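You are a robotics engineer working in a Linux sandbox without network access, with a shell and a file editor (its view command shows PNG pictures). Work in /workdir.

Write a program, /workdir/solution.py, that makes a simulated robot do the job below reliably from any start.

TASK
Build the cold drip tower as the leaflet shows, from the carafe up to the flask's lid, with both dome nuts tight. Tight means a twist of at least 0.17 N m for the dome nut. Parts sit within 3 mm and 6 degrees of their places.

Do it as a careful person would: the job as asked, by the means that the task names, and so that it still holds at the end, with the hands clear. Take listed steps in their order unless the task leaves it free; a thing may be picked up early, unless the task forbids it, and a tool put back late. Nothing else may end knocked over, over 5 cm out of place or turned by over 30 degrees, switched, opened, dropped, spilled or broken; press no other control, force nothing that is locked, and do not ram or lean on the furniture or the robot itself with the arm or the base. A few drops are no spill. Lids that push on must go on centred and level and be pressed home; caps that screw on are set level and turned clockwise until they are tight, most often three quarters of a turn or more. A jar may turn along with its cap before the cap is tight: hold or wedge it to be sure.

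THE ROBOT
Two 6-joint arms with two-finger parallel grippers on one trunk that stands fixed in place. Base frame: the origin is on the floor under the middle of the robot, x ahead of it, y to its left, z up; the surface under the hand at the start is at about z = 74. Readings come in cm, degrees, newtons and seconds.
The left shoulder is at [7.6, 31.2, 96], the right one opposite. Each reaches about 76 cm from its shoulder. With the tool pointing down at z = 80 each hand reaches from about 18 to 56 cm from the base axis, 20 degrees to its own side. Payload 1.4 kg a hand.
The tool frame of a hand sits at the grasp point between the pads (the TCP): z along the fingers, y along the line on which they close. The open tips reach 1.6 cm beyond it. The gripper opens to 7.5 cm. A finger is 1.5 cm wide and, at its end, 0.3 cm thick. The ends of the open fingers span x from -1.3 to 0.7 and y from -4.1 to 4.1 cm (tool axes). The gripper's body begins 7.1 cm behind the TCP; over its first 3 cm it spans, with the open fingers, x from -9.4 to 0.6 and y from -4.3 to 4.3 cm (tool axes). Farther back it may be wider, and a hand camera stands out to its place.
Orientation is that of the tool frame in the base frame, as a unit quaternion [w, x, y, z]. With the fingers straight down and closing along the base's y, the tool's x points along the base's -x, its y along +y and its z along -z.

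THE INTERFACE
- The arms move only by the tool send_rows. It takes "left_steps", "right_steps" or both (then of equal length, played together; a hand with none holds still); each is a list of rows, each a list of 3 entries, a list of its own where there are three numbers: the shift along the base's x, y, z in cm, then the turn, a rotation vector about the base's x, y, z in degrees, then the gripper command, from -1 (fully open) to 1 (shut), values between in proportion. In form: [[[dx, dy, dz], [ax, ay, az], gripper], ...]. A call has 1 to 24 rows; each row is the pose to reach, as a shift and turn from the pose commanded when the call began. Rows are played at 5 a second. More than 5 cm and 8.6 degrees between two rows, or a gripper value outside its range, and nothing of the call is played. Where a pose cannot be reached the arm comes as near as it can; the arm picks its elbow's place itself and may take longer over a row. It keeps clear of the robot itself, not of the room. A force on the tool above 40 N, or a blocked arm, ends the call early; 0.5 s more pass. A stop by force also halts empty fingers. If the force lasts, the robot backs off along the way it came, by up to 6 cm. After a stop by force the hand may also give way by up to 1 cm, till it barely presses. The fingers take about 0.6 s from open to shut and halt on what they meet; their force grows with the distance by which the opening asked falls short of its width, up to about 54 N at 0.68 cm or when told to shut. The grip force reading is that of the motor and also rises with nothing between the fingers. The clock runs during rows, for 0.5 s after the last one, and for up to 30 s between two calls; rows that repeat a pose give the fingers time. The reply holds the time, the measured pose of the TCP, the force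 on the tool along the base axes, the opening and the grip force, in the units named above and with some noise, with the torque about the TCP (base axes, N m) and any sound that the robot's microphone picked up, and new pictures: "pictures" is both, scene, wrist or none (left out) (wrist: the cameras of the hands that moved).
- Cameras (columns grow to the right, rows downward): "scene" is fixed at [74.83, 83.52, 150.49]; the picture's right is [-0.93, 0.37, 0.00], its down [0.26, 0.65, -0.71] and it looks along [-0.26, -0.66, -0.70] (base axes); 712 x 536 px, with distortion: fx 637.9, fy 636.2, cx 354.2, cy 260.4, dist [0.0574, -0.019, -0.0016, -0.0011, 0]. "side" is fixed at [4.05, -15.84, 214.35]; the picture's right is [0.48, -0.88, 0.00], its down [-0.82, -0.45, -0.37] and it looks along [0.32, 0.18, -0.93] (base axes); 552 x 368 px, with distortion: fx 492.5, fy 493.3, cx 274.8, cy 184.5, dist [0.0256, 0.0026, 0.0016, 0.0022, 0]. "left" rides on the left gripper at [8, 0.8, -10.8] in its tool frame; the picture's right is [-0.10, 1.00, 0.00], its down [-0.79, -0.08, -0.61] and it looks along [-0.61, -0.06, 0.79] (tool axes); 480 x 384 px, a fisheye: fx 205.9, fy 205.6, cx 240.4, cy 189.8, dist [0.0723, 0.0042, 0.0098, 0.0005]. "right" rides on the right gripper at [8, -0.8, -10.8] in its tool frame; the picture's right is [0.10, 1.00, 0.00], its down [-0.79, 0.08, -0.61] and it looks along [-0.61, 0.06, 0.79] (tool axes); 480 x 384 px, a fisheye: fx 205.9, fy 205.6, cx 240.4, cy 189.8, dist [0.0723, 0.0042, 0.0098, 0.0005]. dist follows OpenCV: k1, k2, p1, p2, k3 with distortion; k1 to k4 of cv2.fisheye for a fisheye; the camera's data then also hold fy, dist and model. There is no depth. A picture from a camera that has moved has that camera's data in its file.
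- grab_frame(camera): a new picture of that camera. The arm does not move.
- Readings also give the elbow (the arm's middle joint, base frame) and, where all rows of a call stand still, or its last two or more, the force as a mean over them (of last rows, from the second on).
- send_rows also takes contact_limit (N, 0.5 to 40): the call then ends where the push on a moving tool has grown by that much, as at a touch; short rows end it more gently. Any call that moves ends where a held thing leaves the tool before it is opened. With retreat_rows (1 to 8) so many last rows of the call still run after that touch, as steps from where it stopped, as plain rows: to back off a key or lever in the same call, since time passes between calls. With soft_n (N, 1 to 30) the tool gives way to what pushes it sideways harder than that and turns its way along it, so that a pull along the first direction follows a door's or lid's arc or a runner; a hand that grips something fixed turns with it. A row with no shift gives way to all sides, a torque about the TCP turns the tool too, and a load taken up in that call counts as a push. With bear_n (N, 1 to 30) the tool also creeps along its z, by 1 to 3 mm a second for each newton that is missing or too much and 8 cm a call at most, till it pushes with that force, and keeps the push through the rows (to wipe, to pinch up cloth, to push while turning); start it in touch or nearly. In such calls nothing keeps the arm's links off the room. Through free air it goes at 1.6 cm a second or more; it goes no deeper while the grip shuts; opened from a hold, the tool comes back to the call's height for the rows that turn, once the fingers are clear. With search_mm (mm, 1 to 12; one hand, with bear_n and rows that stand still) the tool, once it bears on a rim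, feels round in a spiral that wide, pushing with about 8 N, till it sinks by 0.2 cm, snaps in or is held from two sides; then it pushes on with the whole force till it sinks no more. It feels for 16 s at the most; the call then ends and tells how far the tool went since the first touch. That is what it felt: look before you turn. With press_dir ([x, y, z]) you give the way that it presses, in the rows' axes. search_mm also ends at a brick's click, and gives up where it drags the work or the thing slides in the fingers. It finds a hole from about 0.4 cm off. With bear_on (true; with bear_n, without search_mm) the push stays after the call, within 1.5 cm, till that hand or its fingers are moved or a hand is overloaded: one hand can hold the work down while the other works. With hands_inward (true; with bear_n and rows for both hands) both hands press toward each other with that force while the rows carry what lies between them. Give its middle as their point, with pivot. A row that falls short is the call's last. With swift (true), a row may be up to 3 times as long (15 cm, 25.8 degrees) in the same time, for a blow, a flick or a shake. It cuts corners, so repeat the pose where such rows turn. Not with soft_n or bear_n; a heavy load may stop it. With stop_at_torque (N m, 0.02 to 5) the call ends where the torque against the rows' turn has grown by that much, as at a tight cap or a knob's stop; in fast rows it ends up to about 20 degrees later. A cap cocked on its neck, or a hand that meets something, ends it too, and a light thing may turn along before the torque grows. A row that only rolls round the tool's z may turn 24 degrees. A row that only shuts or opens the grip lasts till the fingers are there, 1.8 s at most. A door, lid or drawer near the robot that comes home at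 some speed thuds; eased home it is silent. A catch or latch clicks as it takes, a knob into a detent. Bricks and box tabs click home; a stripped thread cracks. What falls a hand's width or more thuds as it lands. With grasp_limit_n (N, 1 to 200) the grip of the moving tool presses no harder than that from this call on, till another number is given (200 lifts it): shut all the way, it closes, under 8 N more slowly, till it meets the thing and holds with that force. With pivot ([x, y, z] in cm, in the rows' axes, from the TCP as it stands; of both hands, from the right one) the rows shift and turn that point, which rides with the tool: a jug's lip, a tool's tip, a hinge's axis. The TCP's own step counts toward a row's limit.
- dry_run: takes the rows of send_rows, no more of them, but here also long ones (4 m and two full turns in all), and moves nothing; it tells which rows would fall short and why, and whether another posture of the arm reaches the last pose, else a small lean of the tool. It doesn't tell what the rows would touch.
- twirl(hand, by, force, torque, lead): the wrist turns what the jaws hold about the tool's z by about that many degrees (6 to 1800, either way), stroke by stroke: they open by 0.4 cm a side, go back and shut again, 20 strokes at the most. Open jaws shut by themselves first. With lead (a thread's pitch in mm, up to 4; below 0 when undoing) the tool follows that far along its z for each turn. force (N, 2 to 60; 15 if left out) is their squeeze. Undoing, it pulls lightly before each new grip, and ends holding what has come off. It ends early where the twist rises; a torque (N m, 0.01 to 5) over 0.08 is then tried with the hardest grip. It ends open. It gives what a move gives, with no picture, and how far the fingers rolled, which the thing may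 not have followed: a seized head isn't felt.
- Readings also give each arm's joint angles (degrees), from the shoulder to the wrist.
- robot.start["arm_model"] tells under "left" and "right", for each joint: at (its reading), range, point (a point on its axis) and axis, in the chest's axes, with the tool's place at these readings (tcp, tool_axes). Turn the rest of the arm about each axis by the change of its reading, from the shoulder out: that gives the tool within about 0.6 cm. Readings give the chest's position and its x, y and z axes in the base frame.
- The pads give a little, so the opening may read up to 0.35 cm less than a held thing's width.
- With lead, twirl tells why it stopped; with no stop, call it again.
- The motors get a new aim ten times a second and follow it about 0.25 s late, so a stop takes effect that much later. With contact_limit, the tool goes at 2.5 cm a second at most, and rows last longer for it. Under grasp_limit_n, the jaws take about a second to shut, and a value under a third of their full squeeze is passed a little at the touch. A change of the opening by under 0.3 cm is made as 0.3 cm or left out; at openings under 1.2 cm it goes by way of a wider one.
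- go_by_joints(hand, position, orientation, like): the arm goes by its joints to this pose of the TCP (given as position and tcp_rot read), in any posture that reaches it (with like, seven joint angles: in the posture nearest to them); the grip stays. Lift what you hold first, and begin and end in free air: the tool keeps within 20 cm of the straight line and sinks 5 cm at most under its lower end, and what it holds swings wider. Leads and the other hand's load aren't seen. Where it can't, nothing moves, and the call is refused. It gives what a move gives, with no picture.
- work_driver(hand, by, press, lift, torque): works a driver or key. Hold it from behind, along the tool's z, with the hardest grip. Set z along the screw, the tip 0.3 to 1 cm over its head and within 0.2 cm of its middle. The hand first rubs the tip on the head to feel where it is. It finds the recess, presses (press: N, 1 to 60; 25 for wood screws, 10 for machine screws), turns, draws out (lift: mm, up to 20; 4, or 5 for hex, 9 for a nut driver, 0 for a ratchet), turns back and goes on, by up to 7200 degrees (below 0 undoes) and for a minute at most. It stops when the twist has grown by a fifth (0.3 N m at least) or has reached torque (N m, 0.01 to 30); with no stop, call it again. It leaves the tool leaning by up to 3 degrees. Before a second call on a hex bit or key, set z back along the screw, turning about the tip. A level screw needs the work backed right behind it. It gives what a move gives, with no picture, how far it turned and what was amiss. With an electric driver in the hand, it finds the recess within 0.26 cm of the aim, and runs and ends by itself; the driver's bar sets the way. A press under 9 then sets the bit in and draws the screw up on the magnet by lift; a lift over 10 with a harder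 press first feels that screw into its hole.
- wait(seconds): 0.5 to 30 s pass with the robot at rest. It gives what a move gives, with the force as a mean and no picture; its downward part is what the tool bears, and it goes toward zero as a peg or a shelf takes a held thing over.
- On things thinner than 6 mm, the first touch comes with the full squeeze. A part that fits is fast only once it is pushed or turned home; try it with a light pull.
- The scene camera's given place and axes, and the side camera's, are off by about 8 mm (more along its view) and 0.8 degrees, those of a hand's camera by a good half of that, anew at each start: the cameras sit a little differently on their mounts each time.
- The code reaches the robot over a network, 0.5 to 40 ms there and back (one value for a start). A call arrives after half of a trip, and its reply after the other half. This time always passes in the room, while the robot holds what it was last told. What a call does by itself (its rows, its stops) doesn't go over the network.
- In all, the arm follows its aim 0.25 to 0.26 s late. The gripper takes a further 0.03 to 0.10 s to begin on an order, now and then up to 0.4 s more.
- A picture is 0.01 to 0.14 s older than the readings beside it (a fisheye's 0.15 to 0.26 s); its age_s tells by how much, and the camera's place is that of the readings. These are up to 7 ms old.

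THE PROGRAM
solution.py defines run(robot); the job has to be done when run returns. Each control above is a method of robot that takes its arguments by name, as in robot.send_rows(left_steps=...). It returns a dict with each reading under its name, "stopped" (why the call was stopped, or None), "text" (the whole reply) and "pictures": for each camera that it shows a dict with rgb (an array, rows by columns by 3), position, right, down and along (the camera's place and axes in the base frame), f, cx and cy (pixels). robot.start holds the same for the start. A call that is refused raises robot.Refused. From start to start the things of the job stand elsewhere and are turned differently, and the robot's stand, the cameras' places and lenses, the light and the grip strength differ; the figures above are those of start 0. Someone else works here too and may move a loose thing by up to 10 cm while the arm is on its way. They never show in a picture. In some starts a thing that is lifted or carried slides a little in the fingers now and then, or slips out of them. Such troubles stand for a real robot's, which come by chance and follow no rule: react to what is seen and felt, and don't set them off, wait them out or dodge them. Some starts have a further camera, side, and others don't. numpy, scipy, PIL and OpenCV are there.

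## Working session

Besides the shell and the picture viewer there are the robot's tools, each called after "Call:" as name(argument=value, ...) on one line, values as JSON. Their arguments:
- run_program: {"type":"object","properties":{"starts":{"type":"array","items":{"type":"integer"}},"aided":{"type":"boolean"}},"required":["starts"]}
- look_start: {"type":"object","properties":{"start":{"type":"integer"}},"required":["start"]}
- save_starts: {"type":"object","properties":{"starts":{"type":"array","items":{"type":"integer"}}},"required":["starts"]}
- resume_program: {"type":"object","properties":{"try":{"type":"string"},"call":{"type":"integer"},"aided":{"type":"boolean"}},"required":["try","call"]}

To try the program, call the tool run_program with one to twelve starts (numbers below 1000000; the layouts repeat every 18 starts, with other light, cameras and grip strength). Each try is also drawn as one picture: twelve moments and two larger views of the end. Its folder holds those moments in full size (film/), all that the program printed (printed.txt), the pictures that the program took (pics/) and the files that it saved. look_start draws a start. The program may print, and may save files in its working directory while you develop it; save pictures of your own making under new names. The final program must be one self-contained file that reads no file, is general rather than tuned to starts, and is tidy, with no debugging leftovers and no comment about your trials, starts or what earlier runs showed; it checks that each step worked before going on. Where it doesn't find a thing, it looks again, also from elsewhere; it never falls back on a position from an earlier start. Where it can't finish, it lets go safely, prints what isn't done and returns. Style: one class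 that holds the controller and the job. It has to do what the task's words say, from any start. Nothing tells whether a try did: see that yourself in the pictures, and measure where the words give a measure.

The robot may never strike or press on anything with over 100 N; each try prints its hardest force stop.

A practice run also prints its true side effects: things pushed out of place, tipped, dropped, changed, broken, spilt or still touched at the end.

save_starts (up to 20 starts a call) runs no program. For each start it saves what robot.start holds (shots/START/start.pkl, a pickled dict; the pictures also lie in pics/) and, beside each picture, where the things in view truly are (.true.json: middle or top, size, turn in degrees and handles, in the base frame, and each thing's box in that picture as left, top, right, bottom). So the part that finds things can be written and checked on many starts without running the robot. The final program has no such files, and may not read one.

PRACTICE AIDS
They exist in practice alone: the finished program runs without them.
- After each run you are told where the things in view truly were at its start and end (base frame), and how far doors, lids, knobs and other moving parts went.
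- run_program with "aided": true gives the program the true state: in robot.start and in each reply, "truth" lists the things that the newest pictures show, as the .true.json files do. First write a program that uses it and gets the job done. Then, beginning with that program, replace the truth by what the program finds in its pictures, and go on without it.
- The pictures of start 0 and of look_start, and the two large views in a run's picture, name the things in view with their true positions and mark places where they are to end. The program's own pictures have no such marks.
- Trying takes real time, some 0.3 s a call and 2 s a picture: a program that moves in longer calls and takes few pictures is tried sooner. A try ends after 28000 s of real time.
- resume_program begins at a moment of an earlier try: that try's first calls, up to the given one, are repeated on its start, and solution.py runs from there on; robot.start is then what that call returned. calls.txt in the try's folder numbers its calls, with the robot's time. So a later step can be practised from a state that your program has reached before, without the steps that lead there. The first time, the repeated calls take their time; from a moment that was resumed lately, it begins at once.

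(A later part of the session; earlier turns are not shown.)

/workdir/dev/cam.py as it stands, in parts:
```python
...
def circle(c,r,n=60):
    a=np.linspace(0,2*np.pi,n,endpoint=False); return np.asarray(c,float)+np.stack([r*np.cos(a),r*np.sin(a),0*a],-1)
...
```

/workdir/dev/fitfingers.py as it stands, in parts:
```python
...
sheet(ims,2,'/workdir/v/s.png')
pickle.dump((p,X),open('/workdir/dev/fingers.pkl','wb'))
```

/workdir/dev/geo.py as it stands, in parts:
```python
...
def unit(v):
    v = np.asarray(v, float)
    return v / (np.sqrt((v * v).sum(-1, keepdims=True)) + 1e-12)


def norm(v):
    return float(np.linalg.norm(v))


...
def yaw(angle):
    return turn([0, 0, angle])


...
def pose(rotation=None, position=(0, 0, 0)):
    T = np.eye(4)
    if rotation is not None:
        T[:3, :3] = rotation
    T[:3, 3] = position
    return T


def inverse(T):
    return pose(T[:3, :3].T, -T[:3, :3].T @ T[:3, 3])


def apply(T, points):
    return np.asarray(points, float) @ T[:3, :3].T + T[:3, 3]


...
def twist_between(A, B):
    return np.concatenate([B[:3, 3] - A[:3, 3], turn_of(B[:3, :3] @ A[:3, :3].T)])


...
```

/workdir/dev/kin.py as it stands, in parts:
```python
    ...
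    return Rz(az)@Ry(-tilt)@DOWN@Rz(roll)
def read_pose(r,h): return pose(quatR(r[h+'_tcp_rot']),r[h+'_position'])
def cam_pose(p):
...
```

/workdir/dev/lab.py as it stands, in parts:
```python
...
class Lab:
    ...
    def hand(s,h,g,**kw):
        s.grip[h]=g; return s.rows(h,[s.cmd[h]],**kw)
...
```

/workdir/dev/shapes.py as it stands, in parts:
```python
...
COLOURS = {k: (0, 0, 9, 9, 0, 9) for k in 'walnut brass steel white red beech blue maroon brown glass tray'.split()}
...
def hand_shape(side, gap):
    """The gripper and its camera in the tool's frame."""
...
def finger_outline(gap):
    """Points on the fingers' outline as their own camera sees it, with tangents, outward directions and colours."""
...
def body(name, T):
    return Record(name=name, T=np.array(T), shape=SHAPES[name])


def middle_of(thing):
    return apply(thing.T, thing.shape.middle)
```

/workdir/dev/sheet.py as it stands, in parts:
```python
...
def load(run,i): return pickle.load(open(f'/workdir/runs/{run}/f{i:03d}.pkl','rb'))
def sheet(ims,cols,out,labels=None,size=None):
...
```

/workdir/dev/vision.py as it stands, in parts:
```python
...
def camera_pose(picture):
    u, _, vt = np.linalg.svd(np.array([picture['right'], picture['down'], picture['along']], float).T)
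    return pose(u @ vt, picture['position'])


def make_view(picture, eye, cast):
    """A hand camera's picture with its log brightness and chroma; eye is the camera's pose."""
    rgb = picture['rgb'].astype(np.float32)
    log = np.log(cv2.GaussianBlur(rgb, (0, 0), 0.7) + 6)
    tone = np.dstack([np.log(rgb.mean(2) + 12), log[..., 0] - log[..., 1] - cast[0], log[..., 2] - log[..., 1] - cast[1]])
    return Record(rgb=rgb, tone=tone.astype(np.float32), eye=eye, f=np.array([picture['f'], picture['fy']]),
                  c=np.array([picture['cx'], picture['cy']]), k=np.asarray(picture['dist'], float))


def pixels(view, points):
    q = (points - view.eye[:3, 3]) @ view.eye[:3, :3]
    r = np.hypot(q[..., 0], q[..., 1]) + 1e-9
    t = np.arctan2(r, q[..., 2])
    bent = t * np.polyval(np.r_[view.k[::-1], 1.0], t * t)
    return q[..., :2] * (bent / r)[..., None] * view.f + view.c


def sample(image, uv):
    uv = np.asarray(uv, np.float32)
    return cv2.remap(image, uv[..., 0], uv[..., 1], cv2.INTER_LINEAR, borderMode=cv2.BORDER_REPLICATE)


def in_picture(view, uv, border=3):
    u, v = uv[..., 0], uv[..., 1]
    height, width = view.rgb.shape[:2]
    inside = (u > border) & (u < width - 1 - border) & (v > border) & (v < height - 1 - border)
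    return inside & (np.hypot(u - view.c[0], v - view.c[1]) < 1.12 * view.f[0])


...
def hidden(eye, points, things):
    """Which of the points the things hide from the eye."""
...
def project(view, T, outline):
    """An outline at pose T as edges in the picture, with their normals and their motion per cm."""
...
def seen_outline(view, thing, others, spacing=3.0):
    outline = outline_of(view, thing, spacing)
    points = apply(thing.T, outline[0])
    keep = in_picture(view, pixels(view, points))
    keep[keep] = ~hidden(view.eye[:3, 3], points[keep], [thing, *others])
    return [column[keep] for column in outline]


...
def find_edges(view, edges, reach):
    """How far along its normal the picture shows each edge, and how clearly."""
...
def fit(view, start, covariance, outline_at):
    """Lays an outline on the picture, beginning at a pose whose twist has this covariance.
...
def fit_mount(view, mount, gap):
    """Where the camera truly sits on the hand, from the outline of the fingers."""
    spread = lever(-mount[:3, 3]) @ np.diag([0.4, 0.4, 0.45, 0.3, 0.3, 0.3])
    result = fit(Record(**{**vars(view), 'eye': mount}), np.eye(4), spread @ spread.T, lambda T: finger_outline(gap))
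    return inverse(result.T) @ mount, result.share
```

```bash
cd /workdir && cat dev/lab.py dev/sheet.py dev/errmodel.py; for s in 18 19 20 21 22 23 24 25 26; do echo "-- $s"; cat runs/009_start$s/printed.txt | head -8; done; cat shots/0/pics/000_scene.true.json | head -c 3000; ls start0/pics shots/0 shots/0/pics
```

```text
import sys, pickle, time
import numpy as np
from kin import *
np.set_printoptions(precision=2,suppress=True,linewidth=170)
class Lab:
    def __init__(s,robot):
        s.robot=robot; s.r=robot.start; s.n=0
        s.cmd={h:read_pose(s.r,h) for h in ('left','right')}
        s.grip={h:(-1 if s.r[h+'_finger_gap']>7.2 else 1) for h in s.cmd}
        s.truth=s.r.get('truth'); s.log=[]
    def T(s,h): return read_pose(s.r,h)
    def rows(s,h,poses,**kw):
        for i in range(0,len(poses),24):
            C=s.cmd[h]; ch=poses[i:i+24]
            rows=[[(T[:3,3]-C[:3,3]).tolist(),np.degrees(logR(T[:3,:3]@C[:3,:3].T)).tolist(),float(s.grip[h])] for T in ch]
            s.r=s.robot.send_rows(**{h+'_steps':rows},**kw)
            s.cmd[h]=ch[-1]
            if s.r['stopped']:
                print('STOP',s.r['stopped']); s.cmd[h]=s.T(h); break
        return s.r
    def line(s,A,B,v=3.,w=6.):
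        rv=logR(B[:3,:3]@A[:3,:3].T); d=B[:3,3]-A[:3,3]
        n=max(1,int(np.ceil(max(np.linalg.norm(d)/v,np.degrees(np.linalg.norm(rv))/w))))
        return [pose(rotv(rv*k/n)@A[:3,:3],A[:3,3]+d*k/n) for k in range(1,n+1)]
    def go(s,h,*Ts,v=3.,w=6.,hold=0,**kw):
        P=[];A=s.cmd[h]
        for B in Ts: P+=s.line(A,B,v,w); A=B
        m=min(margin(h,T) for T in P)
        if m<0: print('MARGIN',m)
        return s.rows(h,P+[P[-1]]*hold,**kw)
    def err(s,h,T):
        M=s.T(h); return T[:3,3]-M[:3,3],np.degrees(logR(T[:3,:3]@M[:3,:3].T))
    def settle(s,h,T,n=2):
        for i in range(n):
            d,a=s.err(h,T); C=s.cmd[h]
            s.go(h,pose(rotv(np.radians(a))@C[:3,:3],C[:3,3]+d))
    def hand(s,h,g,**kw):
        s.grip[h]=g; return s.rows(h,[s.cmd[h]],**kw)
    def shot(s,cam,tag=''):
        f=s.robot.grab_frame(camera=cam); s.truth=f.get('truth')
        rec=dict(cam=cam,tag=tag,pic=f['pictures'][cam],truth=f.get('truth'),read={k:v for k,v in s.r.items() if k not in('pictures','text','truth')},cmd={h:T.copy() for h,T in s.cmd.items()})
        pickle.dump(rec,open(f'f{s.n:03d}.pkl','wb')); s.n+=1
        return rec
    def thing(s,name,k=0,truth=None):
        return [t for t in (truth or s.truth) if t['name']==name][k]
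    def F(s,h): return np.array(s.r[h+'_contact_force']),np.array(s.r[h+'_torque'])
def az(h,p): return np.degrees(np.arctan2(p[1]-SH[h][1],p[0]-SH[h][0]))
def at(h,p,tilt,daz=0,roll=0): return pose(toolR(az(h,p)+daz,tilt,roll),p)
import sys,pickle,cv2,numpy as np
def load(run,i): return pickle.load(open(f'/workdir/runs/{run}/f{i:03d}.pkl','rb'))
def sheet(ims,cols,out,labels=None,size=None):
    if size is None: size=(ims[0].shape[1],ims[0].shape[0])
    T=[]
    for k,im in enumerate(ims):
        im=cv2.resize(im,size,interpolation=cv2.INTER_CUBIC if im.shape[1]<size[0] else cv2.INTER_AREA).copy()
        if labels: cv2.putText(im,str(labels[k]),(5,20),0,0.6,(255,255,0),2)
        T.append(im)
    while len(T)%cols: T.append(np.zeros_like(T[0]))
    cv2.imwrite(out,np.vstack([np.hstack(T[i:i+cols]) for i in range(0,len(T),cols)])[:,:,::-1])
def bright(im,g=1.5): return np.clip(im.astype(float)*g,0,255).astype(np.uint8)
if __name__=='__main__':
    run=sys.argv[1]; idx=eval(sys.argv[2]); cols=int(sys.argv[3]); sc=float(sys.argv[4]) if len(sys.argv)>4 else 1
    ims=[load(run,i)['pic']['rgb'] for i in idx]
    sheet([bright(i,1.3) for i in ims],cols,'/workdir/v/s.png',list(idx),(int(480*sc),int(384*sc)))
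from dv import *
import kin,glob,os
out={}
for run in ('003_start0','005_start6','006_start0'):
    n=len(glob.glob(f'/workdir/runs/{run}/f*.pkl')); s=int(run.split('start')[1])
    M={f['cam']:find_mount(frame_view(f,nominal_mount(f['cam'])))[0] for f in start_frames(s)}
    for i in range(n):
        f=load(run,i)
        if f['cam'] not in M or not f['truth']: continue
        v=frame_view(f,M[f['cam']]); B=[b for b in truth_bodies(f['truth']) if b.tilt==0]
        if len(B)<2: continue
        sh,sd=locate_cam(v,B)
        q=kin.canon(v.hand,f['read'][v.hand+'_joint angles'])
        e=twist_between(v.read,v.T)
        print(run,i,v.hand[0],'q',q.round(0),'e',e,'sd',sd[0].max().round(2),'share',np.round(np.mean(sh),2),f['tag'])
        out.setdefault((s,v.hand),[]).append((q,v.read,e,sd[0],np.mean(sh)))
pickle.dump(out,open('err.pkl','wb'))
-- 18
-- 19
-- 20
-- 21
-- 22
-- 23
-- 24
-- 25
-- 26
{"time_s": 0.0, "things": [{"name": "drip tower base", "centre": [52.6, 10.1, 87.8], "size": [22.0, 13.0, 27.6], "yaw": -18.0, "tilt": 0, "foot_top_z": [74.0, 101.6], "box": [240, 131, 377, 304]}, {"name": "small carafe", "centre": [56.6, 52.0, 78.7], "size": [5.8, 5.8, 8.6], "yaw": -83.0, "tilt": 0, "foot_top_z": [74.4, 83.0], "box": [365, 452, 415, 526]}, {"name": "drip collar", "centre": [48.2, 51.8, 75.5], "size": [5.0, 5.0, 2.2], "yaw": 81.0, "tilt": 0, "foot_top_z": [74.4, 76.6], "box": [428, 452, 470, 495]}, {"name": "tower shelf", "centre": [60.3, -12.4, 76.1], "size": [19.0, 5.8, 1.2], "yaw": 69.0, "tilt": 4, "foot_top_z": [75.0, 77.1], "box": [207, 163, 248, 235]}, {"name": "tower shelf", "centre": [49.7, -18.9, 76.2], "size": [19.0, 5.8, 1.2], "yaw": -89.0, "tilt": 0, "foot_top_z": [75.6, 76.8], "box": [248, 136, 303, 198]}, {"name": "spacer tube", "centre": [42.2, -9.0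, 79.6], "size": [1.6, 1.5, 10.5], "yaw": -89.0, "tilt": 0, "foot_top_z": [74.4, 84.9], "box": [321, 145, 331, 196]}, {"name": "spacer tube", "centre": [42.7, -29.0, 79.6], "size": [1.6, 1.5, 10.5], "yaw": -89.0, "tilt": 0, "foot_top_z": [74.4, 84.9], "box": [286, 94, 297, 142]}, {"name": "grounds beaker", "centre": [57.6, 43.6, 78.0], "size": [5.6, 5.6, 7.2], "yaw": -83.0, "tilt": 0, "foot_top_z": [74.4, 81.6], "box": [333, 400, 379, 464]}, {"name": "stem filter", "centre": [48.2, 42.4, 76.7], "size": [4.8, 4.8, 4.7], "yaw": -83.0, "tilt": 0, "foot_top_z": [74.4, 79.1], "box": [398, 395, 434, 433]}, {"name": "spreader dish", "centre": [49.2, 34.0, 75.2], "size": [5.8, 5.8, 1.7], "yaw": -83.0, "tilt": 0, "foot_top_z": [74.4, 76.1], "box": [364, 350, 405, 388]}, {"name": "drip valve", "centre": [41.0, -19.1, 76.4], "size": [5.0, 5.0, 4.0], "yaw": -89.0, "tilt": 0, "foot_top_z": [74.4, 78.4], "box": [302, 141, 326, 164]}, {"name": "flask seal", "centre": [38.2, 45.8, 75.5], "size": [4.4, 4.4, 2.3], "yaw": -83.0, "tilt": 0, "foot_top_z": [74.4, 76.7], "box": [477, 391, 511, 426]}, {"name": "water flask", "centre": [58.6, 35.1, 79.1], "size": [5.8, 5.8, 9.5], "yaw": -83.0, "tilt": 0, "foot_top_z": [74.4, 83.9], "box": [302, 341, 347, 407]}, {"name": "flask lid", "centre": [39.3, 36.8, 75.9], "size": [5.9, 5.9, 3.1], "yaw": -83.0, "tilt": 0, "foot_top_z": [74.4, 77.5], "box": [434, 346, 475, 382]}, {"name": "dome nut", "centre": [36.6, -11.7, 75.6], "size": [2.4, 2.4, 2.4], "yaw": 91.0, "tilt": 0, "foot_top_z": [74.4, 76.8], "box": [344, 168, 353, 183]}, {"name": "dome nut", "centre": [37.0, -26.7, 75.6], "size": [2.4, 2.4, 2.4], "yaw": 91.0, "tilt": 0, "foot_top_z": [74.4, 76.8], "box": [316, 129, 327, 142]}]}shots/0:
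pics
start.pkl

shots/0/pics:
000_left.json
000_left.png
000_left.true.json
000_right.json
000_right.png
000_right.true.json
000_scene.json
000_scene.png
000_scene.true.json
000_side.json
000_side.png
000_side.true.json

start0/pics:
000_left.json
000_left.png
000_right.json
000_right.png
000_scene.json
000_scene.png
000_side.json
000_side.png
```

View /workdir/start0/pics/000_scene.png

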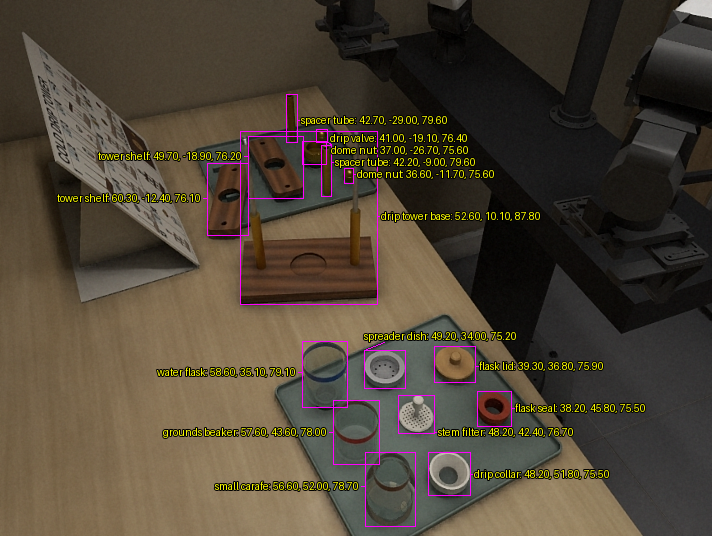

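```bash
cd /workdir && ls runs/009_start18 runs/009_start22 runs/009_start19; cat runs/009_start18/calls.txt; cat runs/009_start19/calls.txt
cat > dev/dv.py <<'EOF'
# dev helpers for vision
import sys,pickle,json,time,glob
sys.path.insert(0,'/workdir/dev')
from vision import *
from sheet import load,sheet,bright
np.set_printoptions(precision=2,suppress=True,linewidth=180)
NAMES={'drip tower base':'base','small carafe':'carafe','drip collar':'collar','tower shelf':'shelf','spacer tube':'spacer','grounds beaker':'beaker','stem filter':'filter','spreader dish':'dish','drip valve':'valve','flask seal':'seal','water flask':'flask','flask lid':'lid','dome nut':'nut'}
def read_pose(r,h):
    q=r[h+'_tcp_rot']; return pose(Rotation.from_quat([q[1],q[2],q[3],q[0]]).as_matrix(),r[h+'_position'])
def nominal_mount(h):
    s=1 if h=='left' else -1
    R=np.array([[-0.0995*s,0.995,0],[-0.7882,-0.0788*s,-0.6103],[-0.6073,-0.0607*s,0.7922]]).T
    u,_,vt=np.linalg.svd(R); return pose(u@vt,[8,0.8*s,-10.8])
def truth_bodies(truth):
    B=[]
    for t in truth:
        b=body(NAMES[t['name']],pose(yaw(t['yaw']),np.array(t['centre'])-[0,0,t['size'][2]/2])); b.tilt=t['tilt']
        if t['tilt']==0: b.T[2,3]=t['foot_top_z'][0]
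        B.append(b)
    return B
def frame_view(f,mount=None,cast=(0,0)):
    h=f['cam']; T=read_pose(f['read'],h); M=inverse(T)@camera_pose(f['pic'])
    v=make_view(f['pic'],T@(M if mount is None else mount),cast); v.read=T; v.hand=h; v.given=M; v.gap=f['read'][h+'_finger_gap']
    v.mount=M if mount is None else mount
    return v
def hand_body(v): return Record(name='hand',T=v.eye@inverse(v.mount),shape=hand_shape(v.hand,round(v.gap,1)))
def start_frames(s):
    d=pickle.load(open(f'/workdir/shots/{s}/start.pkl','rb'))
    tr={}
    for c in ('scene','side','left','right'):
        try:
            for t in json.load(open(f'/workdir/shots/{s}/pics/000_{c}.true.json'))['things']: tr[(t['name'],tuple(t['centre']))]=t
        except FileNotFoundError: pass
    return [dict(cam=h,pic=d['pictures'][h],read=d,truth=list(tr.values())) for h in ('left','right')]
def overlay(v,bodies,sc=2,gain=None,others=None,crop=None,flip=False):
    g=gain or 150/np.percentile(v.rgb,80)
    im=cv2.resize(np.clip(v.rgb*g,0,255).astype(np.uint8),None,fx=sc,fy=sc,interpolation=cv2.INTER_CUBIC)
    for b in bodies:
        ol=seen_outline(v,b,[o for o in (bodies if others is None else others) if o is not b])
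        if not len(ol[0]): continue
        e=project(v,b.T,ol)
        o,c=find_edges(v,e,2)
        for uv,oo,cc in zip(e.uv,o,c):
            p=np.round(((uv+.5)*sc-.5)*16).astype(int)
            cv2.circle(im,tuple(int(x) for x in p),int(8+2*sc),(0,255,0) if abs(oo)<1 and cc>.25 else (255,0,255),-1,cv2.LINE_AA,4)
    if crop is not None:
        (x,y),r=crop; im=cv2.getRectSubPix(im,(int(2*r*sc),int(2*r*sc)),(float((x+.5)*sc-.5),float((y+.5)*sc-.5)))
    return im[::-1,::-1].copy() if flip else im
def locate_cam(v,B,sp=np.array([.35,.35,.35,3,3,3])):
    """camera pose from true bodies: fits the whole scene as one outline in the tool's frame"""
    tool=v.eye@inverse(v.mount); hb=hand_body(v); eye0=v.eye.copy()
    O=pose(None,tool[:3,3])
    def ol(T):
        M=T@inverse(O); cols=[]
        Bs=[Record(name=b.name,T=M@b.T,shape=b.shape) for b in B]
        for b,b0 in zip(Bs,B):
            o=seen_outline(v,b,[x for x in Bs if x is not b]+[hb]); L=inverse(O)@b0.T
            cols.append([apply(L,o[0]),o[1]@L[:3,:3].T,o[2]@L[:3,:3].T,o[3],o[4]])
        return [np.concatenate(c) for c in zip(*cols)]
    r=fit(v,O,np.diag(sp**2),ol)
    if r is None: return None
    v.eye=O@inverse(r.T)@eye0
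    return r
def upright(v,T,half,zc,n=440,gamma=.7):
    """pinhole patch of a body, its axis upright; returns image and projector"""
    c=apply(T,[0,0,zc]); eye=v.eye[:3,3]; D=norm(c-eye); d=(c-eye)/D
    r=unit(np.cross(d,T[:3,2])); dn=np.cross(d,r); g=(np.arange(n)-(n-1)/2)*2*half/n
    uv=pixels(v,c+g[None,:,None]*r+g[:,None,None]*dn).astype(np.float32)
    im=cv2.remap(v.rgb,uv[...,0],uv[...,1],cv2.INTER_CUBIC); im=np.clip(im/np.percentile(im,99),0,1)**gamma*255
    def to(W):
        Q=np.asarray(W,float)-eye
        return np.stack([Q@r,Q@dn],-1)/(Q@d)[...,None]*D*n/(2*half)+(n-1)/2
    return im.astype(np.uint8),to
def patch(v,b,half,zc,n=440,others=(),dots=True):
    im,to=upright(v,b.T,half,zc,n)
    if dots:
        ol=seen_outline(v,b,[o for o in others if o is not b])
        if len(ol[0]):
            e=project(v,b.T,ol)
            o,c=find_edges(v,e,2)
            for p,oo,cc in zip(to(e.points),o,c): cv2.circle(im,tuple(int(a) for a in np.round(p*16)),22,(0,255,0) if abs(oo)<.6 and cc>.25 else (255,0,255),-1,cv2.LINE_AA,4)
    return im
def find_mount(f):
    v=frame_view(f); return fit_mount(v,nominal_mount(f['cam']),v.gap)
def mounts(s): return {f['cam']:find_mount(f)[0] for f in start_frames(s)}
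EOF
cd dev && cat > t1.py <<'EOF'
from dv import *
ims=[];lab=[]
for s in (19,20,21):
  for i in range(4):
    f=load(f'009_start{s}',i); t=time.time()
    M,sh=find_mount(f); v=frame_view(f,M); t1=time.time()
    B=[b for b in truth_bodies(f['truth']) if b.tilt==0]
    r=locate_cam(v,B)
    print(s,i,twist_between(nominal_mount(f['cam']),M),round(sh,2),'|',twist_between(v.read,v.eye@inverse(M)),round(r.share,2),round(t1-t,2),round(time.time()-t1,2))
    if i<2 or s==19: ims.append(overlay(v,B,1.5,flip=True)); lab.append(f'{s}/{i}')
sheet(ims[:6],3,'/workdir/v/s.png',lab,(640,512))
EOF
python3 t1.py
```

```text
runs/009_start18:
calls.txt
f000.pkl
f001.pkl
f002.pkl
f003.pkl
f004.pkl
f005.pkl
film
film.png
pics
printed.txt
solution.py

runs/009_start19:
calls.txt
f000.pkl
f001.pkl
f002.pkl
f003.pkl
f004.pkl
f005.pkl
film
film.png
pics
printed.txt
solution.py

runs/009_start22:
calls.txt
f000.pkl
f001.pkl
f002.pkl
f003.pkl
f004.pkl
f005.pkl
film
film.png
pics
printed.txt
solution.py
1 0.8 s send_rows
2 0.8 s grab_frame
3 0.8 s grab_frame
4 1.5 s send_rows
5 1.5 s grab_frame
6 1.5 s grab_frame
7 2.8 s send_rows
8 2.8 s grab_frame
9 2.8 s grab_frame
1 3.0 s send_rows
2 3.0 s grab_frame
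3 3.0 s grab_frame
4 4.5 s send_rows
5 4.5 s grab_frame
6 4.5 s grab_frame
7 7.7 s send_rows
8 7.7 s grab_frame
9 7.7 s grab_frame
19 0 [-0.63  0.34  0.71 -0.1  -0.22 -0.04] 1.0 | [-0.   -0.07  0.13 -1.09 -0.95 -2.66] 0.91 0.09 0.3
19 1 [-0.22 -0.28  0.55 -0.11 -0.11  0.1 ] 0.99 | [-0.15  0.04  0.19  0.44 -0.61  1.24] 0.85 0.09 0.17
19 2 [-0.63  0.35  0.71 -0.07 -0.21 -0.05] 1.0 | [ 0.05 -0.16 -0.02 -1.84 -1.45 -2.36] 0.91 0.05 0.14
19 3 [-0.22 -0.28  0.59 -0.09 -0.15  0.09] 1.0 | [-0.08  0.12  0.15  0.83 -0.88  1.13] 0.86 0.07 0.15
20 0 [ 0.12 -0.01  0.19 -0.38 -0.07  0.19] 1.0 | [-0.11 -0.03 -0.12 -1.13  1.74  2.93] 0.86 0.04 0.14
20 1 [ 0.06  0.64 -0.07 -0.21  0.03 -0.03] 0.98 | [-0.05 -0.25  0.02 -0.41  0.39 -2.47] 0.89 0.04 0.13
20 2 [ 0.11 -0.01  0.17 -0.32 -0.01  0.14] 1.0 | [-0.02 -0.2   0.12 -0.66  1.21  3.12] 0.82 0.03 0.14
20 3 [ 0.06  0.64 -0.06 -0.2   0.04 -0.04] 0.99 | [ 0.1  -0.25  0.1  -1.   -0.28 -2.43] 0.9 0.03 0.14
21 0 [-0.35  0.25 -0.12 -0.1  -0.05  0.02] 0.99 | [-0.17  0.18  0.31  1.31 -1.62 -1.07] 0.86 0.03 0.15
21 1 [-0.22 -0.21  0.81 -0.03 -0.    0.06] 0.99 | [-0.18 -0.24 -0.07 -0.49  1.29  1.72] 0.87 0.07 0.22
21 2 [-0.34  0.25 -0.13 -0.08 -0.08  0.03] 0.95 | [-0.09  0.14  0.21  1.1  -1.82 -1.54] 0.87 0.07 0.27
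21 3 [-0.22 -0.21  0.81 -0.01 -0.01  0.06] 0.98 | [-0.14 -0.12  0.01 -0.09  1.13  1.55] 0.91 0.04 0.15
```

```bash
cd /workdir/dev && cat > t1.py <<'EOF'
from dv import *
for s in (18,22,19):
  for i in (0,2,4):
    f=load(f'009_start{s}',i); r=f['read']
    print(s,i,{k:r[k] for k in ('time','stopped','left_position','right_position','left_contact_force','right_contact_force')},f['cmd']['left'][:3,3],f['cmd']['right'][:3,3], [k for k in r if 'short' in k])
print(load('009_start18',0)['read'].keys())
EOF
python3 t1.py; wc ../runs/009_start*/printed.txt
```

```text
18 0 {'time': 0.8, 'stopped': None, 'left_position': [30.2, 13.99, 102.73], 'right_position': [30.27, -13.93, 102.81], 'left_contact_force': [-3.5, 1.3, -2.9], 'right_contact_force': [1.5, 0.0, 0.0]} [ 35.  28. 106.] [ 35. -18. 106.] []
18 2 {'time': 1.5, 'stopped': None, 'left_position': [29.3, 14.33, 102.39], 'right_position': [29.28, -14.18, 102.37], 'left_contact_force': [1.3, -1.3, 1.5], 'right_contact_force': [2.6, 0.0, 0.3]} [ 26.  32. 105.] [ 26. -20. 105.] []
18 4 {'time': 2.8, 'stopped': None, 'left_position': [36.36, 17.93, 101.9], 'right_position': [36.53, -13.67, 102.04], 'left_contact_force': [-4.7, 1.4, -3.3], 'right_contact_force': [-4.4, -1.1, -4.1]} [50.2 42.4 92. ] [ 48.  -19.1  92. ] []
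22 0 {'time': 0.8, 'stopped': None, 'left_position': [31.5, 13.42, 102.66], 'right_position': [29.74, -14.86, 102.89], 'left_contact_force': [-4.7, 1.6, -4.1], 'right_contact_force': [-3.9, -0.9, -2.7]} [ 35.  28. 106.] [ 35. -18. 106.] []
22 2 {'time': 1.5, 'stopped': None, 'left_position': [30.5, 13.84, 102.26], 'right_position': [28.83, -15.03, 102.5], 'left_contact_force': [3.2, -1.5, 0.9], 'right_contact_force': [1.2, 0.6, 0.4]} [ 26.  32. 105.] [ 26. -20. 105.] []
22 4 {'time': 4.3, 'stopped': None, 'left_position': [42.13, 19.44, 89.81], 'right_position': [42.25, -18.16, 89.86], 'left_contact_force': [-3.9, 1.1, 0.0], 'right_contact_force': [-0.3, 0.8, 0.8]} [39.1 37.  92. ] [ 39.6 -23.3  92. ] []
19 0 {'time': 3.0, 'stopped': None, 'left_position': [34.79, 28.0, 105.91], 'right_position': [34.87, -18.21, 106.01], 'left_contact_force': [-1.4, -0.8, -0.2], 'right_contact_force': [-0.9, -0.1, -0.6]} [ 35.  28. 106.] [ 35. -18. 106.] []
19 2 {'time': 4.5, 'stopped': None, 'left_position': [26.19, 31.85, 105.13], 'right_position': [26.2, -20.04, 104.98], 'left_contact_force': [0.0, 0.1, 0.4], 'right_contact_force': [-1.0, 0.2, 0.7]} [ 26.  32. 105.] [ 26. -20. 105.] []
19 4 {'time': 7.7, 'stopped': None, 'left_position': [47.05, 39.23, 92.24], 'right_position': [44.37, -23.93, 92.36], 'left_contact_force': [1.3, 1.0, 1.1], 'right_contact_force': [0.8, 0.2, 1.0]} [47.  39.1 92. ] [ 44.4 -24.   92. ] []
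dict_keys(['stopped', 'time', 'left_position', 'left_tcp_rot', 'left_contact_force', 'left_torque', 'left_finger_gap', 'left_gripper_force', 'left_joint angles', 'left_elbow', 'left hand out of reach, approached as far as the arm can', 'right_position', 'right_tcp_rot', 'right_contact_force', 'right_torque', 'right_finger_gap', 'right_gripper_force', 'right_joint angles', 'right_elbow', 'right hand out of reach, approached as far as the arm can', "left joints allow a turn about the tool's z of", "right joints allow a turn about the tool's z of", 'chest position', 'chest axes'])
0 0 0 ../runs/009_start18/printed.txt
0 0 0 ../runs/009_start19/printed.txt
0 0 0 ../runs/009_start20/printed.txt
0 0 0 ../runs/009_start21/printed.txt
0 0 0 ../runs/009_start22/printed.txt
0 0 0 ../runs/009_start23/printed.txt
0 0 0 ../runs/009_start24/printed.txt
0 0 0 ../runs/009_start25/printed.txt
0 0 0 ../runs/009_start26/printed.txt
0 0 0 total
```

View /workdir/v/s.png

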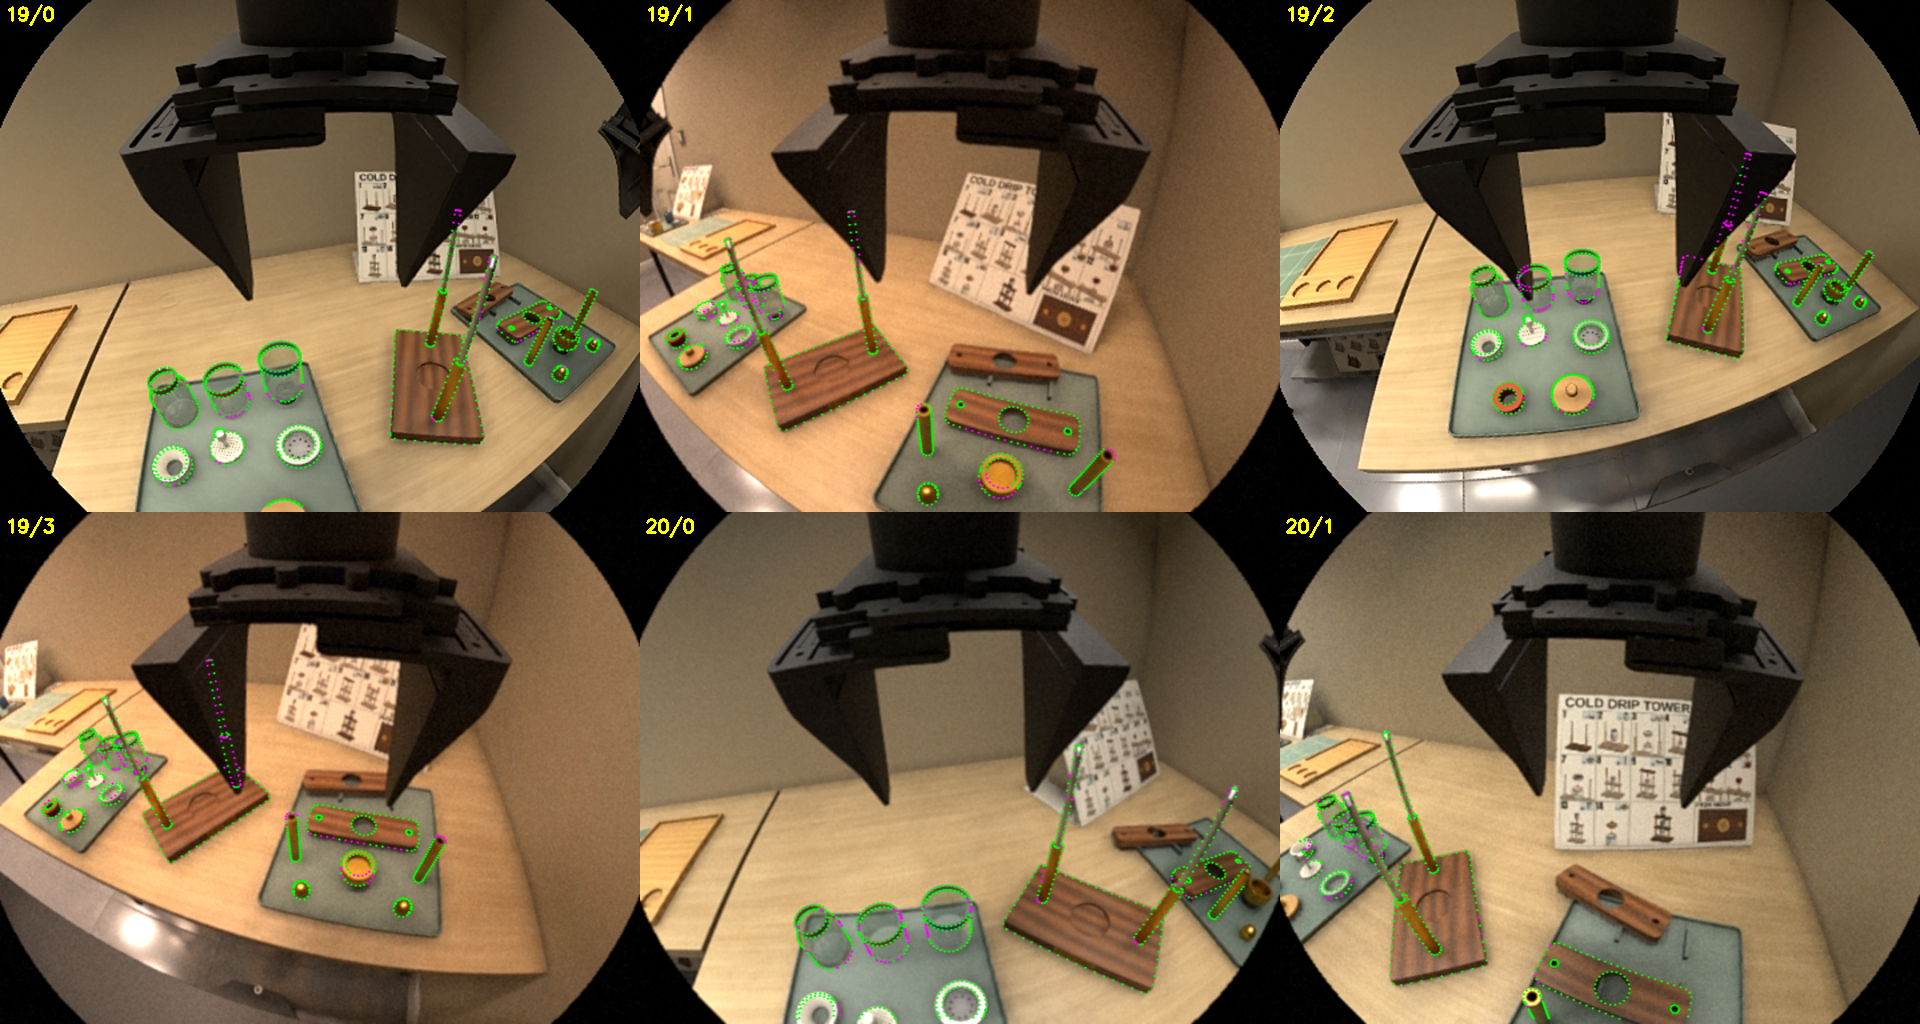

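```bash
cd /workdir/dev && cat > cache.py <<'EOF'
# builds cache of located views: frames.pkl = list of (run,i,start,eye,mount)
from dv import *
import os
out=[]
for d in sorted(glob.glob('/workdir/runs/00[35679]_*')):
    run=os.path.basename(d); s=int(run.split('start')[1]); M={}
    for p in sorted(glob.glob(d+'/f*.pkl')):
        f=pickle.load(open(p,'rb')); h=f['cam']
        if h not in('left','right') or not f['truth']: continue
        if h not in M: M[h]=mounts(s)[h] if s<18 else find_mount(f)[0]
        v=frame_view(f,M[h]); B=[b for b in truth_bodies(f['truth']) if b.tilt==0]
        if len(B)<2: continue
        r=locate_cam(v,B)
        if r is None or r.share<.6: print('bad',p,r and r.share); continue
        out.append((run,int(p[-7:-4]),s,v.eye,M[h]))
pickle.dump(out,open('frames.pkl','wb')); print(len(out))
EOF
python3 cache.py; cat >> dv.py <<'EOF'
def located(sel=lambda run,i,s:True,cast=None):
    for run,i,s,eye,M in pickle.load(open('/workdir/dev/frames.pkl','rb')):
        if not sel(run,i,s): continue
        f=load(run,i); v=frame_view(f,M); v.eye=eye; v.B=truth_bodies(f['truth']); v.key=(run,i); v.start=s; v.frame=f
        yield v
EOF
cat > t1.py <<'EOF'
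from dv import *
G=np.array([[x,y,74] for x in np.arange(35,66,2.) for y in np.arange(-8,30,2.)])
last=None
for v in located(lambda r,i,s:r[:3]=='009' and s<24 or r[:3]=='005' and i%3==0):
    uv=pixels(v,G); k=in_picture(v,uv)&~hidden(v.eye[:3,3],G,v.B+[hand_body(v)])
    if k.sum()<10: continue
    t=sample(v.tone,uv[k][None])[0]
    ol=finger_outline(v.gap); T=v.eye@inverse(v.mount); P=apply(T,ol[0]-0.2*ol[2]); fb=np.median(sample(v.tone,pixels(v,P)[None])[0],0)
    print(v.key,v.hand[0],k.sum(),np.median(t,0),np.percentile(t,75,0)-np.percentile(t,25,0),'finger',fb,'p50/p90',np.percentile(v.tone[60:320,100:380,0],[50,90]))
EOF
python3 t1.py
```

```text
bad /workdir/runs/006_start0/f005.pkl 0.4882763279326322
118
('005_start6', 0) l 99 [ 4.74  0.18 -0.32] [0.33 0.03 0.05] finger [ 3.15  0.17 -0.33] p50/p90 [4.15 4.62]
('005_start6', 3) l 45 [ 4.64  0.17 -0.31] [0.72 0.25 0.2 ] finger [ 3.22  0.17 -0.33] p50/p90 [4.18 4.8 ]
('005_start6', 6) l 85 [ 4.73  0.18 -0.32] [0.38 0.02 0.04] finger [ 3.4   0.16 -0.31] p50/p90 [4.33 4.8 ]
('005_start6', 9) l 50 [ 4.83  0.18 -0.32] [0.28 0.1  0.11] finger [ 3.36  0.15 -0.3 ] p50/p90 [4.39 4.78]
('005_start6', 12) l 17 [ 4.66 -0.06 -0.14] [0.75 0.26 0.2 ] finger [ 3.52  0.15 -0.3 ] p50/p90 [4.46 4.99]
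('005_start6', 15) l 42 [ 4.75  0.19 -0.33] [0.28 0.01 0.02] finger [ 3.36  0.17 -0.34] p50/p90 [4.43 4.83]
('005_start6', 18) l 27 [ 4.83  0.18 -0.33] [0.17 0.07 0.05] finger [ 3.42  0.13 -0.31] p50/p90 [4.42 4.75]
('005_start6', 24) r 151 [ 4.85  0.15 -0.29] [0.35 0.02 0.03] finger [ 3.27  0.17 -0.33] p50/p90 [4.   4.86]
('005_start6', 27) r 129 [ 4.94  0.15 -0.29] [0.39 0.03 0.04] finger [ 3.37  0.11 -0.26] p50/p90 [4.21 4.94]
('005_start6', 30) r 158 [ 4.9   0.15 -0.29] [0.33 0.02 0.03] finger [ 3.41  0.13 -0.27] p50/p90 [4.47 4.96]
('009_start18', 0) l 178 [ 4.75  0.15 -0.28] [0.21 0.02 0.04] finger [ 3.17  0.15 -0.3 ] p50/p90 [4.3  4.85]
('009_start18', 1) r 183 [ 4.77  0.18 -0.31] [0.24 0.02 0.03] finger [ 3.07  0.2  -0.28] p50/p90 [4.33 4.81]
('009_start18', 2) l 171 [ 4.81  0.15 -0.28] [0.19 0.02 0.03] finger [ 3.27  0.15 -0.31] p50/p90 [4.33 4.9 ]
('009_start18', 3) r 172 [ 4.81  0.18 -0.31] [0.23 0.02 0.03] finger [ 3.1   0.2  -0.28] p50/p90 [4.33 4.83]
('009_start18', 4) l 205 [ 4.8   0.15 -0.28] [0.18 0.02 0.06] finger [ 3.33  0.17 -0.3 ] p50/p90 [4.53 4.9 ]
('009_start18', 5) r 190 [ 4.88  0.18 -0.3 ] [0.21 0.02 0.03] finger [ 3.31  0.18 -0.25] p50/p90 [4.48 4.99]
('009_start19', 0) l 209 [ 4.77  0.19 -0.34] [0.13 0.02 0.04] finger [ 3.27  0.18 -0.34] p50/p90 [4.38 4.84]
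('009_start19', 1) r 206 [ 4.94  0.3  -0.4 ] [0.13 0.02 0.04] finger [ 3.24  0.34 -0.46] p50/p90 [4.53 4.99]
('009_start19', 2) l 185 [ 4.73  0.19 -0.35] [0.15 0.02 0.03] finger [ 3.09  0.19 -0.32] p50/p90 [4.42 4.82]
('009_start19', 3) r 184 [ 4.96  0.3  -0.41] [0.14 0.02 0.03] finger [ 3.19  0.36 -0.45] p50/p90 [4.56 5.02]
('009_start19', 4) l 152 [ 4.74  0.19 -0.35] [0.11 0.03 0.03] finger [ 3.32  0.19 -0.38] p50/p90 [4.41 4.82]
('009_start19', 5) r 151 [ 4.94  0.3  -0.41] [0.09 0.02 0.03] finger [ 3.29  0.32 -0.43] p50/p90 [4.39 4.95]
('009_start20', 0) l 227 [ 4.73  0.18 -0.32] [0.11 0.02 0.03] finger [ 3.2   0.17 -0.31] p50/p90 [4.37 4.79]
('009_start20', 1) r 225 [ 4.85  0.18 -0.32] [0.08 0.01 0.03] finger [ 3.22  0.17 -0.34] p50/p90 [4.47 4.9 ]
('009_start20', 2) l 197 [ 4.76  0.17 -0.32] [0.14 0.01 0.03] finger [ 3.2   0.19 -0.35] p50/p90 [4.49 4.83]
('009_start20', 3) r 199 [ 4.87  0.17 -0.33] [0.09 0.01 0.02] finger [ 3.09  0.19 -0.39] p50/p90 [4.46 4.9 ]
('009_start20', 4) l 193 [ 4.86  0.17 -0.31] [0.12 0.03 0.03] finger [ 3.35  0.19 -0.37] p50/p90 [4.52 4.93]
('009_start20', 5) r 200 [ 4.83  0.17 -0.33] [0.06 0.01 0.02] finger [ 3.13  0.17 -0.34] p50/p90 [4.34 4.82]
('009_start21', 0) l 229 [ 4.83  0.14 -0.33] [0.18 0.19 0.13] finger [ 3.18  0.13 -0.34] p50/p90 [4.44 4.88]
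('009_start21', 1) r 240 [ 4.87  0.13 -0.32] [0.25 0.03 0.04] finger [ 3.08  0.12 -0.33] p50/p90 [4.48 4.94]
('009_start21', 2) l 221 [ 4.8   0.14 -0.34] [0.19 0.2  0.15] finger [ 2.94  0.14 -0.34] p50/p90 [4.23 4.88]
('009_start21', 3) r 221 [ 4.9   0.13 -0.33] [0.22 0.03 0.04] finger [ 3.03  0.14 -0.32] p50/p90 [4.34 4.94]
('009_start21', 4) l 144 [ 4.81  0.13 -0.32] [0.32 0.22 0.2 ] finger [ 3.25  0.15 -0.39] p50/p90 [4.45 4.87]
('009_start21', 5) r 111 [ 4.84  0.13 -0.32] [0.24 0.02 0.02] finger [ 3.17  0.12 -0.34] p50/p90 [4.37 4.86]
('009_start22', 0) l 167 [ 5.02  0.17 -0.34] [0.22 0.01 0.05] finger [ 3.53  0.18 -0.34] p50/p90 [4.75 5.07]
('009_start22', 1) r 154 [ 4.72  0.19 -0.35] [0.25 0.02 0.05] finger [ 3.11  0.21 -0.35] p50/p90 [4.22 4.77]
('009_start22', 2) l 167 [ 4.93  0.18 -0.34] [0.21 0.01 0.05] finger [ 3.42  0.18 -0.34] p50/p90 [4.67 4.98]
('009_start22', 3) r 146 [ 4.76  0.19 -0.35] [0.23 0.02 0.05] finger [ 3.16  0.2  -0.34] p50/p90 [4.28 4.82]
('009_start22', 4) l 180 [ 4.84  0.18 -0.34] [0.32 0.02 0.05] finger [ 3.48  0.19 -0.38] p50/p90 [4.5  4.92]
('009_start22', 5) r 142 [ 4.74  0.2  -0.36] [0.12 0.01 0.02] finger [ 3.2   0.21 -0.36] p50/p90 [4.09 4.75]
('009_start23', 0) l 224 [ 4.58  0.16 -0.33] [0.12 0.02 0.04] finger [ 3.1   0.14 -0.32] p50/p90 [4.22 4.63]
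('009_start23', 1) r 221 [ 4.77  0.18 -0.33] [0.08 0.02 0.02] finger [ 3.11  0.16 -0.33] p50/p90 [4.38 4.83]
('009_start23', 2) l 185 [ 4.64  0.16 -0.33] [0.11 0.02 0.02] finger [ 3.11  0.16 -0.35] p50/p90 [4.36 4.69]
('009_start23', 3) r 169 [ 4.81  0.17 -0.33] [0.13 0.01 0.03] finger [ 3.04  0.18 -0.32] p50/p90 [4.37 4.87]
('009_start23', 4) l 185 [ 4.7   0.16 -0.33] [0.13 0.02 0.03] finger [ 3.23  0.16 -0.37] p50/p90 [4.37 4.75]
('009_start23', 5) r 193 [ 4.84  0.17 -0.33] [0.06 0.01 0.02] finger [ 3.13  0.15 -0.32] p50/p90 [4.32 4.86]
```

```bash
cd /workdir/dev && python3 - <<'EOF'
import re
s=open('vision.py').read()
s=s.replace('''def make_view(picture, eye, cast):''','''def colour_cast(picture):
    """The chroma of the table and the walls, which fill most of a picture from above."""
    log = np.log(cv2.blur(picture['rgb'].astype(np.float32), (5, 5)) + 6).reshape(-1, 3)
    log = log[log[:, 1] > np.median(log[:, 1])]
    return np.median(log[:, [0, 2]] - log[:, [1]], 0)


def make_view(picture, eye, cast):''')
open('vision.py','w').write(s)
s=open('dv.py').read()
s=s.replace("f=load(run,i); v=frame_view(f,M); v.eye=eye;","f=load(run,i); v=frame_view(f,M,cast_of(run,s,f['cam'])); v.eye=eye;")
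s+='''@lru_cache(None)
def cast_of(run,s,h):
    f=start_frames(s)[h=='right'] if s<18 else load(run,int(h=='right'))
    return tuple(colour_cast(f['pic']))
'''
open('dv.py','w').write(s)
EOF
cat > t1.py <<'EOF'
from dv import *
import shapes
G=np.array([[x,y,74] for x in np.arange(35,66,2.) for y in np.arange(-8,30,2.)])
S={};tb=[]
for k,c in enumerate(COLOURS): COLOURS[c]=(k*1e-4,0,9,9,0,9)
names=list(COLOURS)
for v in located():
    uv=pixels(v,G); k=in_picture(v,uv)&~hidden(v.eye[:3,3],G,v.B+[hand_body(v)])
    if k.sum()>100: tb.append(np.median(sample(v.tone,uv[k][None])[0],0))
    for b in v.B:
        if b.tilt or norm(middle_of(b)-v.eye[:3,3])>45: continue
        ol=seen_outline(v,b,[o for o in v.B if o is not b]+[hand_body(v)])
        if len(ol[0])<10: continue
        e=project(v,b.T,ol); t=sample(v.tone,(e.uv-1.5*e.normal)[None])[0]
        for c in np.unique(ol[3][:,0]): S.setdefault((names[int(round(c*1e4))],b.name),[]).append(t[ol[3][:,0]==c])
    ol=finger_outline(v.gap); e=project(v,hand_body(v).T,ol); S.setdefault(('black','f'),[]).append(sample(v.tone,(e.uv-1.5*e.normal)[None])[0])
print('table',np.percentile(tb,[0,10,50,90,100],0).T)
for k in sorted(S):
    t=np.vstack(S[k]); P=np.percentile(t,[5,16,50,84,95],0).T
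    print(k,len(t),'L',P[0][[0,2,4]],'r',P[1][1:4],'b',P[2][1:4],'corr',np.corrcoef(t[:,1],t[:,2])[0,1].round(2))
EOF
python3 t1.py
```

```text
table [[ 4.58  4.71  4.83  4.94  5.03]
 [ 0.01  0.02  0.02  0.09  0.09]
 [-0.15 -0.14 -0.05 -0.03 -0.02]]
('beech', 'lid') 2665 L [3.46 4.74 5.01] r [0.06 0.1  0.15] b [-0.26 -0.17 -0.09] corr -0.79
('black', 'f') 10856 L [2.86 3.33 3.73] r [-0.02  0.05  0.1 ] b [-0.2  -0.11  0.01] corr -0.66
('blue', 'flask') 3159 L [3.56 4.11 4.81] r [-0.28 -0.08  0.01] b [0.02 0.16 0.43] corr -0.93
('brass', 'base') 3414 L [3.56 3.99 4.39] r [0.16 0.27 0.4 ] b [-0.81 -0.63 -0.34] corr -0.57
('brass', 'nut') 2003 L [3.52 3.89 4.22] r [-0.    0.09  0.14] b [-0.68 -0.54 -0.36] corr -0.81
('brass', 'spacer') 4683 L [3.56 3.94 4.4 ] r [-0.06  0.03  0.17] b [-0.62 -0.43 -0.25] corr -0.82
('brass', 'valve') 3138 L [3.45 4.33 5.01] r [0.04 0.11 0.16] b [-0.66 -0.5  -0.35] corr -0.63
('brown', 'carafe') 2014 L [3.36 3.94 4.75] r [-0.02  0.08  0.26] b [-0.3  -0.13 -0.01] corr -0.94
('glass', 'beaker') 2556 L [4.17 4.51 4.79] r [-0.2  -0.15  0.03] b [-0.09  0.05  0.15] corr -0.83
('glass', 'carafe') 2937 L [4.2  4.48 4.78] r [-0.16 -0.05  0.04] b [-0.13 -0.    0.07] corr -0.94
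('glass', 'flask') 3071 L [3.49 4.53 4.79] r [-0.22 -0.08  0.03] b [-0.1   0.02  0.15] corr -0.72
('maroon', 'beaker') 3217 L [3.56 4.09 4.71] r [0.01 0.15 0.53] b [-0.14 -0.04  0.09] corr -0.62
('red', 'seal') 1674 L [2.9  4.28 4.62] r [0.46 0.58 0.74] b [-0.18 -0.09  0.01] corr -0.69
('steel', 'base') 2976 L [3.9  4.22 4.77] r [-0.04  0.01  0.05] b [-0.09  0.    0.09] corr -0.92
('steel', 'dish') 3438 L [3.96 4.76 5.34] r [-0.14 -0.11 -0.04] b [0.06 0.1  0.23] corr -0.45
('steel', 'filter') 2567 L [3.91 4.89 5.3 ] r [-0.12 -0.07 -0.04] b [0.02 0.06 0.17] corr -0.56
('walnut', 'base') 3413 L [3.27 4.18 4.5 ] r [0.12 0.19 0.24] b [-0.23 -0.15 -0.09] corr -0.44
('walnut', 'shelf') 4301 L [3.28 4.08 4.48] r [0.09 0.17 0.22] b [-0.12 -0.06 -0.  ] corr -0.64
('white', 'collar') 2739 L [3.94 5.01 5.31] r [-0.12 -0.07 -0.04] b [0.02 0.07 0.18] corr -0.6
```

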